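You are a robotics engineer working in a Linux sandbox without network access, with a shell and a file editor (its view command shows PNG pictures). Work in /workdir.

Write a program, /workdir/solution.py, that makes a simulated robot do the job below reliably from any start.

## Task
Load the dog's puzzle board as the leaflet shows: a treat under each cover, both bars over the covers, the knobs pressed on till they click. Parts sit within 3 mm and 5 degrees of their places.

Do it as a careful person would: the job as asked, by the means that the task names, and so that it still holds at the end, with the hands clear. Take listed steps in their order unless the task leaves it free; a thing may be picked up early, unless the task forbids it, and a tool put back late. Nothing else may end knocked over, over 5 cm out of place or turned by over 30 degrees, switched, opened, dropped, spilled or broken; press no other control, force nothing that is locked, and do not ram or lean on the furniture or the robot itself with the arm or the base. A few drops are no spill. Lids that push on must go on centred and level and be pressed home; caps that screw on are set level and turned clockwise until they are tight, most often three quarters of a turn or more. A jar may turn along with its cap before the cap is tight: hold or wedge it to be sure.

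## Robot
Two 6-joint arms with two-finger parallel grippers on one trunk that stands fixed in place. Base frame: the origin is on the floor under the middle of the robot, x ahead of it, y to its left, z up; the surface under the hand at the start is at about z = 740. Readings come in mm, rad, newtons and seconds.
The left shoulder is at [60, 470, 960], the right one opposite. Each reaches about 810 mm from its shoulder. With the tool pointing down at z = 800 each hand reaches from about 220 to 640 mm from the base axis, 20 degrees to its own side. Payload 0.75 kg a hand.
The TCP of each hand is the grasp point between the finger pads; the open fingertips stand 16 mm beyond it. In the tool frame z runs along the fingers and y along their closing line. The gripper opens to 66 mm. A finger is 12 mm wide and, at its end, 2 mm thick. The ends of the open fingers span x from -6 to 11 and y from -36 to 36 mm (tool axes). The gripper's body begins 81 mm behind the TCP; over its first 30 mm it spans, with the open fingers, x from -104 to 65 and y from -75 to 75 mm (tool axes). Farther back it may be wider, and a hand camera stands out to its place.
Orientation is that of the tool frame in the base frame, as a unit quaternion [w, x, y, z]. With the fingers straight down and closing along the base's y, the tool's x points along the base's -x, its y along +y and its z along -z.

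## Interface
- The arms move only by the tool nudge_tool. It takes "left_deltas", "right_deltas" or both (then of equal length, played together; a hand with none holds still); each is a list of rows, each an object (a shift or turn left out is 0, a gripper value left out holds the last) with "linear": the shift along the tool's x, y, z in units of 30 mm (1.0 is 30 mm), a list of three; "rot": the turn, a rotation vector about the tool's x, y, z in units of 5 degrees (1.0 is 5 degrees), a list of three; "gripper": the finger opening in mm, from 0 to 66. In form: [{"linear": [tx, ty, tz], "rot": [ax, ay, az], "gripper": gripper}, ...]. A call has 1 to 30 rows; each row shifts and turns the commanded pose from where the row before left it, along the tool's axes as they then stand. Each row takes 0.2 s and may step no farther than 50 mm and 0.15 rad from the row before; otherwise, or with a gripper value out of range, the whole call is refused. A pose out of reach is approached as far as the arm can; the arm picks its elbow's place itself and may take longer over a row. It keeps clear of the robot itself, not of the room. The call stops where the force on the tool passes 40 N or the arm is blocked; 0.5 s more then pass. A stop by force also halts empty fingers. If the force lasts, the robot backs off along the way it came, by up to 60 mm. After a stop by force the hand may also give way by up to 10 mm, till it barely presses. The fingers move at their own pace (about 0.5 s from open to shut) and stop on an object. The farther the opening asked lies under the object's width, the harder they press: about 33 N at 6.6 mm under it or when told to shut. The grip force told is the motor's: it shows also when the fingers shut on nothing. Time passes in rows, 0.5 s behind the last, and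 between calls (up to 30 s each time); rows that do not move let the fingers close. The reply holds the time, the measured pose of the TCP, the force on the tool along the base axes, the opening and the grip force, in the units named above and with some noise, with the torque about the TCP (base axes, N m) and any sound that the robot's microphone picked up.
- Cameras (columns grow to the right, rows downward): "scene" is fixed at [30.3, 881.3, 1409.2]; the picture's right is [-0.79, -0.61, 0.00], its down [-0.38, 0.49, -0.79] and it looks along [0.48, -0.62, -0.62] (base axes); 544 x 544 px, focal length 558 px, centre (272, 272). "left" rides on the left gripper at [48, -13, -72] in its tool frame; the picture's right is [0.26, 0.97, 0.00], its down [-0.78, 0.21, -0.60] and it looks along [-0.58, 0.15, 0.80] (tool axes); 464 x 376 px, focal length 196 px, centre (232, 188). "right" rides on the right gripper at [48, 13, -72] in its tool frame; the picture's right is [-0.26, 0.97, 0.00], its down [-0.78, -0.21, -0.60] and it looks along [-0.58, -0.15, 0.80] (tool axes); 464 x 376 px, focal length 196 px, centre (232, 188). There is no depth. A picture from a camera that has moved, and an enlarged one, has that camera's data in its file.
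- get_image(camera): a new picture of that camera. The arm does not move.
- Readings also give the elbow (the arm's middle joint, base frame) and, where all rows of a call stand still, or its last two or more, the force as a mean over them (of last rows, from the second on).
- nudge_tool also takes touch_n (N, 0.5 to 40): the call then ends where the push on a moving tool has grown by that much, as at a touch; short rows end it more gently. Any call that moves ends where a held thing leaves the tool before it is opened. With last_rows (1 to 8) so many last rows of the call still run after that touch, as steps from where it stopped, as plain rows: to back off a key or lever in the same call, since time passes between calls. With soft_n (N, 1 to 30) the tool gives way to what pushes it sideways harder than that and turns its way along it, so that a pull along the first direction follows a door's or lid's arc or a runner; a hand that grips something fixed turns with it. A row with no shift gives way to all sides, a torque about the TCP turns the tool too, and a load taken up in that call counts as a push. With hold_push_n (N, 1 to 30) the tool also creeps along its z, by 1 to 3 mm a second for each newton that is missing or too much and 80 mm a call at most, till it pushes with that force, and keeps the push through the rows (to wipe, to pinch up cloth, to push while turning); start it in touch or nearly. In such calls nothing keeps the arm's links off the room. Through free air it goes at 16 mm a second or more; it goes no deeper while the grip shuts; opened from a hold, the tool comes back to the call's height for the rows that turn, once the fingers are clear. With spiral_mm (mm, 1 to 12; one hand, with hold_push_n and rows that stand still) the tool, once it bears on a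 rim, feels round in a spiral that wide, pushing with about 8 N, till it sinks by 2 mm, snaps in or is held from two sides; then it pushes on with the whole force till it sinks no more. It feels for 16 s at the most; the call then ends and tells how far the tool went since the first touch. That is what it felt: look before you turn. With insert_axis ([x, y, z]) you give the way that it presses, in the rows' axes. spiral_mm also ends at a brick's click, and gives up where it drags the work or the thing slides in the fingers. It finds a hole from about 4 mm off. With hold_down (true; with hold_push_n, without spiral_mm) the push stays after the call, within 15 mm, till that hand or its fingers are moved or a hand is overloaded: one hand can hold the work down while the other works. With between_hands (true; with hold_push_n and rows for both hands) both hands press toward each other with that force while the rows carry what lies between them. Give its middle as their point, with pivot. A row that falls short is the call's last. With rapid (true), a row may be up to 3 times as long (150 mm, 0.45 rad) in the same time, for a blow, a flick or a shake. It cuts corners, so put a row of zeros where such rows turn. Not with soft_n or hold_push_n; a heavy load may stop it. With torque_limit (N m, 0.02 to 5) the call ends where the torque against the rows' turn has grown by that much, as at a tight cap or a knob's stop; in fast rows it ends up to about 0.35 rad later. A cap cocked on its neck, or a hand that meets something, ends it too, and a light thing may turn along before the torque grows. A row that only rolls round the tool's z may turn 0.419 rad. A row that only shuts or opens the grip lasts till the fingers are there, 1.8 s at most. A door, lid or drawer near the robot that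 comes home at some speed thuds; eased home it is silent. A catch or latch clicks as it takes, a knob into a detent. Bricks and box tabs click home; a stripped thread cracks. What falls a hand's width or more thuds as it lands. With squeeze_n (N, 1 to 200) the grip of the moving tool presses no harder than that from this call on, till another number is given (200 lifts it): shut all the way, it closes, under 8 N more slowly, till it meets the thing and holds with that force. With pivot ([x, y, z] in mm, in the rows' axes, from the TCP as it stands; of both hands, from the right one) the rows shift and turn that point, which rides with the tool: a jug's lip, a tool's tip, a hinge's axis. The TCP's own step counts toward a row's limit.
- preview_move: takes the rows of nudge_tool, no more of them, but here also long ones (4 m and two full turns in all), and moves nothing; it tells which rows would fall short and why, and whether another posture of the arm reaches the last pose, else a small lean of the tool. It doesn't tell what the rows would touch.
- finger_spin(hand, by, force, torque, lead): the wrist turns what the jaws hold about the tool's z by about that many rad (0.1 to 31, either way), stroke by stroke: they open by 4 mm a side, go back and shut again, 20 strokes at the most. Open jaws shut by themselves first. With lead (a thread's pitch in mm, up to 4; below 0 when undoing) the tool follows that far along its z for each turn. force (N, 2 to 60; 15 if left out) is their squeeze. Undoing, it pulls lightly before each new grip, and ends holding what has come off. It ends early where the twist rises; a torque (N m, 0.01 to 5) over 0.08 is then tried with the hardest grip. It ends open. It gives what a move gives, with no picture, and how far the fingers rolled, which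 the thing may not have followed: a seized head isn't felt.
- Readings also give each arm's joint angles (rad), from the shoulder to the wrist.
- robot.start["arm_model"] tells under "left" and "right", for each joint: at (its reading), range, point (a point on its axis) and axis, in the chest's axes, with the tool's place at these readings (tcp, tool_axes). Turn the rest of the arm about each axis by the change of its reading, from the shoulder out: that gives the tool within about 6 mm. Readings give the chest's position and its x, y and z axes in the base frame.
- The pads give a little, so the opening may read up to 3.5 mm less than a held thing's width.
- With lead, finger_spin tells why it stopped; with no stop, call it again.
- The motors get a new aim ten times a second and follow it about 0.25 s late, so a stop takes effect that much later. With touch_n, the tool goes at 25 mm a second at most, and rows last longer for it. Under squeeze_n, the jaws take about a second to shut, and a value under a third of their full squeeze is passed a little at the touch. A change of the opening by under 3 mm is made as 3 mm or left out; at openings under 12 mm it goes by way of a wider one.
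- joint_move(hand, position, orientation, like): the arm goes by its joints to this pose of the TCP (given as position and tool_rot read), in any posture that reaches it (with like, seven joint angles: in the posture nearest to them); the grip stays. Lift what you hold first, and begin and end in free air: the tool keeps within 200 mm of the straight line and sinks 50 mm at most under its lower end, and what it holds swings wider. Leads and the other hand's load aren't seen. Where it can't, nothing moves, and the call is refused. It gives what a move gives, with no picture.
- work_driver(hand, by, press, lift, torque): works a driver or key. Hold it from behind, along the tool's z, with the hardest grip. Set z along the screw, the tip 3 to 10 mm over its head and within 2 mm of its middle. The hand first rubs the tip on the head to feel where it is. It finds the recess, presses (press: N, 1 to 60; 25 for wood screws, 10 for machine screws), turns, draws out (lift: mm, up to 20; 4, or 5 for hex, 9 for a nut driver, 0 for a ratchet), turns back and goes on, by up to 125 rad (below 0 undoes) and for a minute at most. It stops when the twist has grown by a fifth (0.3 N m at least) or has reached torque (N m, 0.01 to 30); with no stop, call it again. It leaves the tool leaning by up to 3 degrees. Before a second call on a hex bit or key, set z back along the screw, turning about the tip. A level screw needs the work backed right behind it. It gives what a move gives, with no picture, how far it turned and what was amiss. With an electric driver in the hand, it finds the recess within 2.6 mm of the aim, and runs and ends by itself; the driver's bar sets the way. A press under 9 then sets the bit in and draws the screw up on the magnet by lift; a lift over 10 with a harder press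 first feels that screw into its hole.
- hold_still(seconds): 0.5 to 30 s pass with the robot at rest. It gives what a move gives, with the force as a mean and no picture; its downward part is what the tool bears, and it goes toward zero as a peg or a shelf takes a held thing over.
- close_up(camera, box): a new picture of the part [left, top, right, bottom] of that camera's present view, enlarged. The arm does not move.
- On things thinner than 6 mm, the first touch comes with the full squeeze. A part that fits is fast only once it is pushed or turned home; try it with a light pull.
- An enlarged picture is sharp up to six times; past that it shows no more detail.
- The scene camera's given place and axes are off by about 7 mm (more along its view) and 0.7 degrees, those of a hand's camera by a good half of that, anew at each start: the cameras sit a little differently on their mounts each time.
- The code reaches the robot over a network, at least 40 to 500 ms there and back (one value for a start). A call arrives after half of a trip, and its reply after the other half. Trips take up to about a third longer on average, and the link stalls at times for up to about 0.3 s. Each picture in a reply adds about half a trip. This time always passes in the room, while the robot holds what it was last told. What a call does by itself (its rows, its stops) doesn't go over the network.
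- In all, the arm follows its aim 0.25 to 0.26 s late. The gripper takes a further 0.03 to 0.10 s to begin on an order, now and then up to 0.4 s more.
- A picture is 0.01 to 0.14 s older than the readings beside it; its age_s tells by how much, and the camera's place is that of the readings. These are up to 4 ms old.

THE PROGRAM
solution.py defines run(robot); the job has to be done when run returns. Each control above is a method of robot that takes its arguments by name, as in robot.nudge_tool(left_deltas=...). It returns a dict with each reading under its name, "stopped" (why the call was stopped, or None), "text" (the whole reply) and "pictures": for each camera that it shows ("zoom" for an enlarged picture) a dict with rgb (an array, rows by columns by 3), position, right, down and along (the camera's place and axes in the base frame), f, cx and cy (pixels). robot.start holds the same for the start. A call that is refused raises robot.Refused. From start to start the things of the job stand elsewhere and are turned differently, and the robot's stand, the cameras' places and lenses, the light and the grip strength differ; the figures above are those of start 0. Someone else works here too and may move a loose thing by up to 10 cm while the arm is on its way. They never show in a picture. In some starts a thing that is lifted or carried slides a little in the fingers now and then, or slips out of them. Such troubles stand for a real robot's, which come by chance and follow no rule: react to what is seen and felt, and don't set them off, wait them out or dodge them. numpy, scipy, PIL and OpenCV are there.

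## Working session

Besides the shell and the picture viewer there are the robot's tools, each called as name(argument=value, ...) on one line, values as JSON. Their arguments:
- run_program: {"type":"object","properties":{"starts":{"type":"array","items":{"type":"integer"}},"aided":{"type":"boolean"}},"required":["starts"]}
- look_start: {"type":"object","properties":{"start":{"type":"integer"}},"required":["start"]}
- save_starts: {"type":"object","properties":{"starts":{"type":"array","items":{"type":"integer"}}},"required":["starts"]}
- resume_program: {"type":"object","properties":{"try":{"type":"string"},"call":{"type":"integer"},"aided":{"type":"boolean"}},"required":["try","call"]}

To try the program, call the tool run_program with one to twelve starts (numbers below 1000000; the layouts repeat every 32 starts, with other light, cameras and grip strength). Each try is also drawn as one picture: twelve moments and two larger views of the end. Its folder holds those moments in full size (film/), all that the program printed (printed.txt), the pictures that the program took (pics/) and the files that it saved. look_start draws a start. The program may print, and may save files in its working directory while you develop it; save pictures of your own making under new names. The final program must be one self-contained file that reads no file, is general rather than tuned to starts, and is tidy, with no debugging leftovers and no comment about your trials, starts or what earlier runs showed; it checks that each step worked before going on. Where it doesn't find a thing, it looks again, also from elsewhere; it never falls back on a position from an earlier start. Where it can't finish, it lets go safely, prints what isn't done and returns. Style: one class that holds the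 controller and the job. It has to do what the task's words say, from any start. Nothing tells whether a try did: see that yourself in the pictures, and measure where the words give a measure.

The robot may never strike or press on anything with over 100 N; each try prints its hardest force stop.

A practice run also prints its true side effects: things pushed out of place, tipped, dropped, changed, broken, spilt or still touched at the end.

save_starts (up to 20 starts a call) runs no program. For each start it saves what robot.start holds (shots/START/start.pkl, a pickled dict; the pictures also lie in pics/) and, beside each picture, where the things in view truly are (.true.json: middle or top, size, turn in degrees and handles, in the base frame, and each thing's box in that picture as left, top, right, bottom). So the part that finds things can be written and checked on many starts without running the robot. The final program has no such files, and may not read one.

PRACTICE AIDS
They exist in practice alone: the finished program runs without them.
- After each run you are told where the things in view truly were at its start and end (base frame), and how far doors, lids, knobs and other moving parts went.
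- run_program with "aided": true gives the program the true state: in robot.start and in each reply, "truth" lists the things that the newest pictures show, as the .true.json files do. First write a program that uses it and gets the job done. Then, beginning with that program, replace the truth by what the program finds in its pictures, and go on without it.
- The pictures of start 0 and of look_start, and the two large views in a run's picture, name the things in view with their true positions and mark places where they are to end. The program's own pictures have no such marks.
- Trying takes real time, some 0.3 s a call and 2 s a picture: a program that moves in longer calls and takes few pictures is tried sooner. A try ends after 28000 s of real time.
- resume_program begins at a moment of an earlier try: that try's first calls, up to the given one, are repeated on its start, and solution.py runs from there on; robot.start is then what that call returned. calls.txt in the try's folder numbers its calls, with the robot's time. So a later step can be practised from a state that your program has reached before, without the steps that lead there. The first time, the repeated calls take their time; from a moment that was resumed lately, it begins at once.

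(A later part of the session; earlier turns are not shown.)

```bash
cd /workdir && wc -l src/*.py && cat build.sh && ls dev && cat src/a_head.py
```

```text
  483 src/a_head.py
  223 src/b_arms.py
  320 src/c_sight.py
  155 src/d_plan.py
  296 src/e_job.py
 1477 total
#!/bin/bash
cat src/*.py dev/state.py dev/base.py dev/tail_${1:-job}.py > solution.py && python3 -c "import ast;ast.parse(open('solution.py').read())" && wc -l solution.py
b1.py
b2.py
b3.py
barlib.py
base.py
calib2.py
calib3.py
calib_board.py
colstat.py
cr.py
edit.py
g1.py
g2.py
g3.py
h1.py
h2.py
h3.py
h4.py
j1.py
j2.py
j3.py
j4.py
j5.py
k1.py
k2.py
k3.py
k4.py
kin.py
lib0.py
lib1.py
lint.py
mont.py
p1.py
p2.py
p3.py
p4.py
r1.py
r2.py
r3.py
r4.py
r5.py
replay.py
resume.py
s1.py
s2.py
show.py
state.py
t1.py
t10.py
t11.py
t12.py
t2.py
t3.py
t4.py
t5.py
t6.py
t7.py
t8.py
t9.py
tail_coax.py
tail_creep.py
tail_drop.py
tail_job.py
tail_knob.py
tail_ramp.py
tail_spiral.py
tail_survey.py
tail_treats.py
tr.py
util.py
v1.py
vis.py
w1.py
w2.py
z1.py
z2.py
z3.py
z4.py
z5.py
"""Loads the dog's puzzle board: six treats, six covers, two bars and two knobs.

The hand cameras find every part by fitting its outline to the edges in their
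pictures. Views of the board calibrate both arms at the start. The board is then
drawn within reach, and each part is measured on the table, again in the fingers
over its place, and once more after it has been let go.

Lengths are in mm and angles in rad. A pose is a 4 x 4 matrix; a thing's origin
is the middle of its underside.
"""
from types import SimpleNamespace as Record

import cv2
import numpy as np
from numpy.linalg import inv, norm
from scipy.optimize import least_squares
from scipy.spatial import ConvexHull
from scipy.spatial.transform import Rotation

DEGREE = np.pi / 180
UP = np.array([0., 0., 1.])


# Poses

def shift(x, y, z):
    x, y, z = np.broadcast_arrays(x, y, z)
    pose = np.tile(np.eye(4), x.shape + (1, 1))
    pose[..., :3, 3] = np.stack([x, y, z], -1)
    return pose


def turn(axis, angle):
    i, j = (axis + 1) % 3, (axis + 2) % 3
    pose = np.tile(np.eye(4), np.shape(angle) + (1, 1))
    pose[..., i, i] = pose[..., j, j] = np.cos(angle)
    pose[..., j, i], pose[..., i, j] = np.sin(angle), -np.sin(angle)
    return pose


def from_twist(twist):
    pose = shift(*twist[:3])
    pose[:3, :3] = Rotation.from_rotvec(twist[3:]).as_matrix()
    return pose


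def to_twist(pose):
    return np.r_[pose[:3, 3], Rotation.from_matrix(pose[:3, :3]).as_rotvec()]


def carry(pose, points):
    return np.asarray(points) @ pose[:3, :3].T + pose[:3, 3]


def unit(vectors):
    return vectors / norm(vectors, axis=-1, keepdims=True)


def raised(pose, height):
    return shift(0, 0, height) @ pose


def heading(pose):
    return np.arctan2(pose[1, 0], pose[0, 0])


def tilt(pose):
    return np.arccos(np.clip(pose[2, 2], -1, 1))


def flat(pose):
    """A pose's place and heading on the table, as complex numbers."""
    return complex(*pose[:2, 3]), np.exp(1j * heading(pose))


def apart(one, other):
    return norm(one[:2, 3] - other[:2, 3])


def levelled(pose, height):
    return shift(*pose[:2, 3], height) @ turn(2, heading(pose))


def pointing(yaw, lean):
    """The fingers point down, leaning towards the compass direction yaw."""
    return turn(2, yaw) @ turn(1, np.pi - np.asarray(lean))


# The arm, from its shoulder: waist, shoulder, elbow, forearm roll, wrist pitch, wrist roll

UPPER_ARM, ELBOW_OFFSET, FOREARM, HAND = 300., 59.5, 300., 199.8
JOINT_RANGE = np.array([[-1.5, -1.2, .48, -1.7, .22, -2.85], [1.5, 1.2, 2.9, 1.7, 2.1, 2.85]])
PLATFORM_FRONT, PLATFORM_TOP = 170., 835.


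def forward(q):
    return (turn(2, q[..., 0]) @ turn(1, q[..., 1]) @ shift(ELBOW_OFFSET, 0, UPPER_ARM)
            @ turn(1, q[..., 2]) @ shift(0, 0, FOREARM)
            @ turn(2, q[..., 3]) @ turn(1, q[..., 4]) @ turn(2, q[..., 5]) @ shift(0, 0, HAND))


def inverse(pose):
    wrist = pose[..., :3, 3] - HAND * pose[..., :3, 2]
    upper, kink = np.hypot(ELBOW_OFFSET, UPPER_ARM), np.arctan2(ELBOW_OFFSET, UPPER_ARM)
    cosine = ((wrist ** 2).sum(-1) - upper ** 2 - FOREARM ** 2) / (2 * upper * FOREARM)
    bend = np.arccos(np.clip(cosine, -1, 1))
    waist = np.arctan2(wrist[..., 1], wrist[..., 0])
    shoulder = (np.arctan2(norm(wrist[..., :2], axis=-1), wrist[..., 2]) - kink
                - np.arctan2(FOREARM * np.sin(bend), upper + FOREARM * np.cos(bend)))
    rest = turn(1, -shoulder - bend - kink) @ turn(2, -waist) @ pose
    return np.stack([waist, shoulder, bend + kink, np.arctan2(rest[..., 1, 2], rest[..., 0, 2]),
                     np.arccos(np.clip(rest[..., 2, 2], -1, 1)),
                     np.arctan2(rest[..., 2, 1], -rest[..., 2, 0])], -1)


def within_range(q, spare=0.):
    return ((q > JOINT_RANGE[0] + spare) & (q < JOINT_RANGE[1] - spare)).all(-1)


def jacobian(q, point=(0, 0, 0)):
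    """How a point of the tool shifts, and how the tool turns, with each joint."""
    pose, nudged = forward(q), forward(q + 1e-5 * np.eye(6))
    return np.array([np.r_[carry(p, point) - carry(pose, point), to_twist(p @ inv(pose))[3:]]
                     for p in nudged]).T / 1e-5


# Shapes. An outline is a list of sides, each given by its outward normal and its distance.

def polygon(distances, first=0.):
    angles = first * DEGREE + np.arange(len(distances)) * 2 * np.pi / len(distances)
    return np.c_[np.cos(angles), np.sin(angles), distances]


def ellipse(a, b, count=24):
    sides = polygon(np.ones(count), 180 / count) * [b, a, a * b]
    return sides / norm(sides[:, :2], axis=1, keepdims=True)


def rectangle(a, b, corner):
    x, y, _ = polygon(np.zeros(16)).T
    return np.c_[x, y, (a - corner) * abs(x) + (b - corner) * abs(y) + corner]


def ring(outline, grow, z, at=(0, 0)):
    pairs = np.stack([outline, np.roll(outline, -1, 0)], 1)
    corners = np.linalg.solve(pairs[..., :2], pairs[..., 2:] + grow)[..., 0] + at
    return np.c_[corners, np.full(len(corners), z)]


def solid(colour, points):
    """A convex body. One without a colour is not looked for; it only hides other things."""
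    return Record(colour=colour, points=points,
                  planes=np.unique(ConvexHull(points).equations.round(4), axis=0))


def prism(colour, outline, profile, at=(0, 0)):
    return solid(colour, np.vstack([ring(outline, grow, z, at) for grow, z in profile]))


def rim(colour, points, bevel=0., by_tint=0.):
    """An edge of a top face, which lies to the left of it. It shows by its shade, and so much by its tint."""
    return Record(colour=colour, points=points, bevel=bevel, by_tint=by_tint)


def dotted(loop, pitch):
    """Evenly spaced points along a closed line, and its direction at each."""
    sides = np.roll(loop, -1, 0) - loop
    lengths = norm(sides, axis=1)
    ends = np.cumsum(lengths)
    marks = np.arange(pitch / 2, ends[-1], pitch)
    k = np.searchsorted(ends, marks)
    return loop[k] + sides[k] * (1 - (ends[k] - marks) / lengths[k])[:, None], sides[k]


def pierces(body, eye, points, margin, depth):
    """Whether the rays from the eye, drawn depth times as far as the points, meet the body."""
    outside = body.planes[:, :3] @ eye + body.planes[:, 3] - margin
    rate = (points - eye) @ body.planes[:, :3].T + 1e-9
    crossing = -outside / rate
    return (np.where(rate < 0, crossing, 0).max(1, initial=0)
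            < np.where(rate > 0, crossing, np.inf).min(1, initial=depth))


# The gripper: a finger's sections as (z, least x, greatest x, thickness), then boxes behind them

FINGER = [(17.5, -3, 8, 2), (-25, -12, 17, 19), (-42, -19, 23, 31), (-66, -21, 21, 27)]
GRIPPER_BOXES = [((-28, 28), (-75, 75), (-111, -78)), ((42, 66), (-24, 24), (-92, -69)),
                 ((-104, -25), (-25, 25), (-150, -95))]
PAD = np.array([2.5, 0., 11.])


def finger_section(section, gap, side):
    z, low, high, thickness = section
    return np.array([[x, side * (gap / 2 + y), z]
                     for x, y in ((low, 0), (high, 0), (high, thickness), (low, thickness))])


def gripper_points(gap):
    levels = [np.array([np.interp(-z, [-s[0] for s in FINGER], column) for column in zip(*FINGER)])
              for z in np.arange(FINGER[0][0], FINGER[-1][0], -7.)]
    points = [dotted(finger_section(level, gap, side), 6)[0] for level in levels for side in (-1, 1)]
    for box in GRIPPER_BOXES:
        axes = [np.linspace(low, high, int((high - low) / 14) + 2) for low, high in box]
        points.append(np.stack(np.meshgrid(*axes), -1).reshape(-1, 3))
    return np.vstack(points)


def gripper_body(kind):
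    """What has to stay clear of things as this kind of part is let go: all but the fingertips."""
    points = gripper_points(kind.width + kind.spare)
    return points[points[:, 2] < -15]


# The puzzle

TINTS = {'table': (-.17, -.07), 'white': (0, 0), 'wood': (.25, -.38), 'brown': (.33, -.25),
         'red': (.98, -.04), 'blue': (-.5, .58), 'yellow': (.2, -1.19), 'green': (-.62, -.54),
         'orange': (.66, -.72), 'purple': (.27, .66)}
GLARE = {'brown': (.17, -.08)}
BOARD_TOP, RECESS_FLOOR, WELL_FLOOR, COLLAR_TOP, POST_TOP = 39., 30., 8., 44., 70.
POSTS = [(116, -46), (-116, 46)]
BAR_HOLES = [(-111, 0), (-35, 0), (41, 0), (111, 0)]


def top_face(colour, outline, edge, pitch, solids=()):
    """How a part looks where its sides are in deep shade."""
    return Record(outline=outline, rims=[rim(colour, edge)], pitch=pitch,
                  solids=[solid(None, body.points) for body in solids])


def cover_kind(colour, outline, symmetry, well):
    plate = prism(colour, outline, [(-1.3, 0), (0, 1.3), (0, 12), (-1, 13)])
    stem = prism(colour, ellipse(6.8, 6.8, 16), [(0, 13), (0, 35.5), (-1.6, 38)])
    return Record(colour=colour, outline=outline, symmetry=symmetry, solids=[plate, stem], rims=[],
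                  seated=top_face(colour, outline, ring(outline, 0, 12.4), 1.5, [stem]),
                  pitch=1.5, height=38, face=11, floor=0, width=14, tips=18., sides=24, squeeze=200, spare=14,
                  well=well, seats=[shift(*well, RECESS_FLOOR)], entry=9., release=0.,
                  firmness=(1.5, .7, 1), limits=(2.5, 2.9, 7.5, 5.5 if symmetry < 24 else 360))


# A kind tells how a part looks (face: the height at which it is sought), how it is gripped (tips: the
# fingertips' height on it), and how far above its seat it begins to enter and is let go.
COVERS = {
    'round cover': cover_kind('red', ellipse(25.45, 25.45), 24, (-106, -46)),
    'square cover': cover_kind('blue', polygon([23.4, 31.3] * 4), 4, (-30, -46)),
    'triangle cover': cover_kind('yellow', polygon([32.1, 20.2] * 3, 90), 3, (46, -46)),
    'pentagon cover': cover_kind('purple', polygon([23.6] * 5, -90), 5, (-46, 46)),
    'oval cover': cover_kind('orange', ellipse(30.2, 20.4), 2, (30, 46)),
    'hexagon cover': cover_kind('green', polygon([25.4] * 6, 90), 6, (106, 46))}
WELLS = [kind.well for kind in COVERS.values()]
TREAT_OUTLINE, BAR_OUTLINE = rectangle(8.6, 8.6, 3), rectangle(135, 16, 5.5)
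TREAT = Record(colour='brown', outline=TREAT_OUTLINE, symmetry=4, rims=[],
               solids=[prism('brown', TREAT_OUTLINE, [(-2.3, 0), (0, 3), (0, 14), (-2.3, 17)])],
               seated=top_face('brown', TREAT_OUTLINE, ring(TREAT_OUTLINE, 0, 15), 1.),
               pitch=1., height=17, face=13, floor=2, width=17, tips=9.5, sides=4, squeeze=4, spare=3.5,
               seats=[shift(*well, WELL_FLOOR) for well in WELLS], entry=22., release=6.,
               firmness=(1, .4, 1), limits=(2, 5, 15, 3.3))
BAR = Record(colour='brown', outline=BAR_OUTLINE, symmetry=1,
             solids=[prism(None, BAR_OUTLINE, [(0, 0), (0, 14)])],
             rims=[rim('brown', ring(ellipse(10, 10), 0, 14, hole)[::-1], 1.5, 1.) for hole in BAR_HOLES]
             + [rim('brown', ring(BAR_OUTLINE, 0, 14), 0., 1.)],
             pitch=2.5, height=14, face=10, floor=0, width=32, tips=3., sides=2, squeeze=200, spare=14,
             seats=[turn(2, yaw) @ shift(5, -46, COLLAR_TOP) for yaw in (0, np.pi)], entry=26., release=0.,
             firmness=(.1, .3, .7), limits=(6, 3.5, 6, 3),
             pull=Record(holes=BAR_HOLES, tips=8., slack=4., give=0., reach=725.))
KNOB = Record(colour='white', outline=ellipse(15, 15), symmetry=24, rims=[],
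              solids=[prism('white', ellipse(14.65, 14.65), [(-1.5, 0), (0, 2), (0, 20), (-3.4, 26)])],
              pitch=1.5, height=26, face=13, floor=0, width=30, tips=6., sides=24, squeeze=200, spare=14,
              seats=[shift(*post, COLLAR_TOP + BAR.height) for post in POSTS], entry=12., release=0.,
              firmness=(1, .7, 1), limits=(4, 7, 10, 360))
BAR.seated, KNOB.seated = BAR, KNOB
BAR_ENDS = Record(outline=BAR_OUTLINE, solids=BAR.solids, rims=BAR.rims[:1] + BAR.rims[3:], pitch=2.5)
BAR_MIDDLE = Record(outline=BAR_OUTLINE, solids=[], rims=BAR.rims[1:3], pitch=1.5)


def board_kind(covered=()):
    """The board, with these kinds of cover in their recesses."""
    outline = rectangle(150, 95, 9)
    rims = [rim('wood', ring(outline, 0, BOARD_TOP))]
    solids = [prism(None, outline, [(0, 0), (0, BOARD_TOP - 2)])]
    for post in POSTS:
        solids.append(prism(None, ellipse(7, 7, 12), [(0, BOARD_TOP), (0, POST_TOP)], post))
    for kind in COVERS.values():
        if any(kind is other for other in covered):
            rims.append(rim(kind.colour, carry(kind.seats[0], kind.seated.rims[0].points)))
            solids.append(solid(None, carry(kind.seats[0], kind.seated.solids[0].points)))
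        else:
            rims.append(rim('wood', ring(kind.outline, 2.4, BOARD_TOP, kind.well)[::-1], 1.5))
    return Record(colour='wood', outline=outline, symmetry=1, rims=rims, solids=solids, pitch=3.,
                  height=POST_TOP, face=BOARD_TOP,
                  pull=Record(holes=WELLS, tips=20., slack=18., give=5., reach=625.))


# Pictures

def chroma(rgb):
    logs = np.log(rgb + 4)
    return logs[..., ::2] - logs[..., 1:2]


def likeness(rgb, cast, colour):
    """Near 1 where the tint is nearer to this colour than to any other, in light or shade."""
    tint = chroma(rgb) - cast

    def distance(*tints):
        return np.min([norm(tint - np.clip(tint @ pure / (pure @ pure + 1e-6), .8, 1.4)[..., None] * pure, axis=-1)
                       for pure in np.float32(tints)], 0)

    own = distance(*(tints[colour] for tints in (TINTS, GLARE) if colour in tints))
    return 1 / (1 + (own / (distance(*(TINTS[name] for name in TINTS if name != colour)) + 1e-4)) ** 4)


def pixels(view, points):
    seen = carry(inv(view.pose), points)
    return (view.centre + view.focal * seen[..., :2] / np.maximum(seen[..., 2:], 1e-3)).astype(np.float32)


def near(views, pose, distance):
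    return [view for view in views if norm((view.pose - pose)[:3, 3]) < distance]


def shown(view, spots):
    """Whether these pixels lie in the picture and clear of the fingers."""
    height, width = view.open.shape
    return view.open[np.clip(spots[..., 1], 0, height - 1).astype(int),
                     np.clip(spots[..., 0], 0, width - 1).astype(int)] > 0


def sampled(view, spots):
    spots = np.clip(spots, -9, 9999)
    return cv2.remap(view.rgb, spots[..., 0], spots[..., 1], cv2.INTER_LINEAR,
                     borderMode=cv2.BORDER_REPLICATE)


def contour(view, kind, pose, screens):
    """Yields the visible stretches of a thing's edges: points and outward normals in its frame."""
    camera = inv(pose) @ view.pose
    eye = camera[:3, 3]
    loops = [(edge, None) for edge in kind.rims]
    for body in kind.solids:
        seen = carry(inv(camera), body.points)
        ahead = seen[:, 2] > 8
        if body.colour and ahead.sum() > 3:
            hull = cv2.convexHull(np.float32(seen[ahead, :2] / seen[ahead, 2:]), clockwise=True,
                                  returnPoints=False)[:, 0]
            loops.append((rim(body.colour, body.points[ahead][hull], by_tint=1.), body))
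    for edge, owner in loops:
        points, ways = dotted(edge.points, kind.pitch)
        bevel = edge.bevel
        if bevel:
            lip = bevel * (unit(np.cross(ways, UP)) - UP)
            points = points + lip * ((np.cross(points - eye, ways) * lip).sum(1) > 0)[:, None]
        clear = shown(view, pixels(view, carry(pose, points)))
        points, ways, clear = points[clear], ways[clear], clear[clear]
        for body in kind.solids:
            if body is not owner:
                blends = owner is not None and body.colour == edge.colour
                clear &= ~pierces(body, eye, points, *((.7, np.inf) if blends else (-.2 - bevel, .99)))
        for screen in screens:
            into = inv(screen.pose) @ pose
            for body in screen.kind.solids:
                clear &= ~pierces(body, carry(into, eye), carry(into, points), 1.5, .97)
        if clear.any():
            yield edge, owner is None, points[clear], unit(np.cross(points - eye, ways)[clear])


def edges(view, kind, pose, span, screens):
    """Seeks each edge point along its normal; a row holds point, normal, offset, pixel size, found."""
    rows = [np.zeros((0, 9))]
    for edge, is_rim, points, normals in contour(view, kind, pose, screens):
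        places, across = carry(pose, points), normals @ pose[:3, :3].T
        pixel = .5 / norm(pixels(view, places + .5 * across) - pixels(view, places), axis=1)
        stride = np.maximum(span / 16, .4 * pixel)
        offsets = stride[:, None] * np.arange(-20, 21)
        rgb = sampled(view, pixels(view, places[:, None] + offsets[..., None] * across[:, None]))
        alike = likeness(rgb, view.arm.cast, edge.colour)
        change = rgb[:, 3:-5] - rgb[:, 5:-3]
        strength = edge.by_tint * norm(change, axis=2) * (alike[:, :-8] - alike[:, 8:]).clip(0)
        if is_rim:
            channel = np.insert(TINTS[edge.colour], 1, 0).argmax()
            bright = alike * rgb[..., channel]
            strength += np.sqrt((bright[:, 3:-5] - bright[:, 5:-3]).clip(0)
                                * (change[..., channel] + .3 * norm(change, axis=2)).clip(0))
        before, at, after = strength[:, :-2], strength[:, 1:-1], strength[:, 2:]
        peaks = at * ((at >= before) & (at > after))
        best = np.arange(len(points)), peaks.argmax(1)
        between = .5 * (before - after)[best] / np.minimum((before - 2 * at + after)[best], -1e-6)
        offset = (best[1] - 15 + between.clip(-.5, .5)) * stride
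        rows.append(np.c_[points, normals, offset, pixel, peaks[best] > 3])
    return np.vstack(rows)


def belief(shifts, turns, frame=np.eye(4)):
    """How firmly a guess is held that may be off by so many mm and degrees in this frame of the thing."""
    rotation, place = inv(frame)[:3, :3], inv(frame)[:3, 3]
    seen = np.block([[rotation, np.cross(place, rotation.T).T], [np.zeros((3, 3)), rotation]])
    seen /= np.r_[shifts, np.multiply(turns, DEGREE)][:, None]
    return seen.T @ seen


def standing(sideways, height, tipped, turned):
    return belief((sideways, sideways, height), (tipped, tipped, turned))


def track(views, kind, guess, prior, spans, screens=()):
    """Fits a thing's pose to its edges, seeking them within each span in turn.

    The score is the share of its visible edges that were found; share is their length in girths.
    """
    pose = guess
    for span in spans:
        rows = np.vstack([edges(view, kind, pose, span, screens) for view in views])
        slopes = np.c_[rows[:, 3:6], np.cross(rows[:, :3], rows[:, 3:6])]
        offset, pixel, found = rows[:, 6:].T
        move, strayed = np.zeros(6), to_twist(inv(guess) @ pose)
        for slack in (3, 2, 1, 1, 1):
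            miss = (offset - slopes @ move) / (slack * np.maximum(span / 6, .6 * pixel))
            weight = found / (1 + miss ** 2) / (.4 + pixel) ** 2
            info = slopes.T @ (slopes * weight[:, None])
            move = np.linalg.solve(info + prior, slopes.T @ (weight * offset) - prior @ strayed)
        pose = pose @ from_twist(move)
    good = (found * (abs(offset - slopes @ move) < .5 + .8 * pixel)).sum()
    girth = len(dotted(ring(kind.outline, 0, 0), kind.pitch)[0])
    return Record(pose=pose, info=info, score=good / max(len(rows), 12), share=good / girth,
                  visible=len(rows) / girth)


# A map of the table top

CELL = 3.
CELLS = np.stack(np.meshgrid(np.arange(150, 930, CELL), np.arange(-810, 810, CELL), indexing='ij'), -1)


def cell_of(points):
    if np.iscomplexobj(points):
        points = np.stack([points.real, points.imag], -1)
    index = np.round((points[..., :2] - CELLS[0, 0]) / CELL).astype(int)
    return tuple(np.clip(index[..., k], 0, CELLS.shape[k] - 1) for k in (0, 1))


def paint(grid, points, value):
    corners = np.int32(np.round((points[:, 1::-1] - CELLS[0, 0, ::-1]) / CELL * 16))
    cv2.fillConvexPoly(grid, cv2.convexHull(corners), value, shift=4)


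def stencil(kind, yaw):
    """Scores up to 2 where the thing's outline is filled and has an empty band around it."""
    size = int(norm(ring(kind.outline, 18, 0), axis=1).max() / CELL) + 1
    spots = np.stack(np.mgrid[-size:size + 1, -size:size + 1], -1) * CELL @ turn(2, yaw)[:2, :2]
    beyond = (spots @ kind.outline[:, :2].T - kind.outline[:, 2]).max(-1)
    inside, band = beyond < -1, (beyond > 5) & (beyond < 16)
    return np.float32(inside / inside.sum() - band / band.sum())


def slides(kind, middles, facings, room, shoulders):
    """Where straight pulls by each hole can bring a thing from these flat poses, by a free way."""
    edge = dotted(ring(kind.outline, 0, 0), 16)[0][:, :2] @ [1, 1j]
    holes = np.array(kind.pull.holes) @ [1, 1j]

    def reached(spots):
        distances = abs(spots[:, None] - shoulders)
        return (distances > 240) & (distances < kind.pull.reach)

    def clearance(middle, facing):
        return room[cell_of(middle[:, None] + facing[:, None] * edge)].min(1)

    steps = 10 * np.exp(1j * np.arange(0, 360, 15) * DEGREE)
    origin, hole, step = (grid.ravel() for grid in np.meshgrid(np.arange(len(middles)), holes, steps))
    least = np.minimum(clearance(middles, facings) - 1, 12)
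    middle, facing, ends = middles[origin], facings[origin], []
    able = reached(middle + facing * hole)
    for count in range(1, 31):
        lever = facing * hole
        facing = facing * np.exp(1j * (lever.conj() * step).imag / (kind.outline[0, 2] ** 2 + abs(hole) ** 2))
        middle = middle + lever + step - facing * hole
        able &= reached(middle + facing * hole)
        free = able.any(1) & (clearance(middle, facing) > least[origin].clip(0))
        origin, hole, step, middle, facing, able = (row[free] for row in (origin, hole, step, middle, facing, able))
        ends.append((origin, hole, count * step, middle, facing))
    columns = map(np.concatenate, zip(*ends[2:]))
    return Record(**dict(zip(('origin', 'hole', 'way', 'middle', 'facing'), columns)))
```

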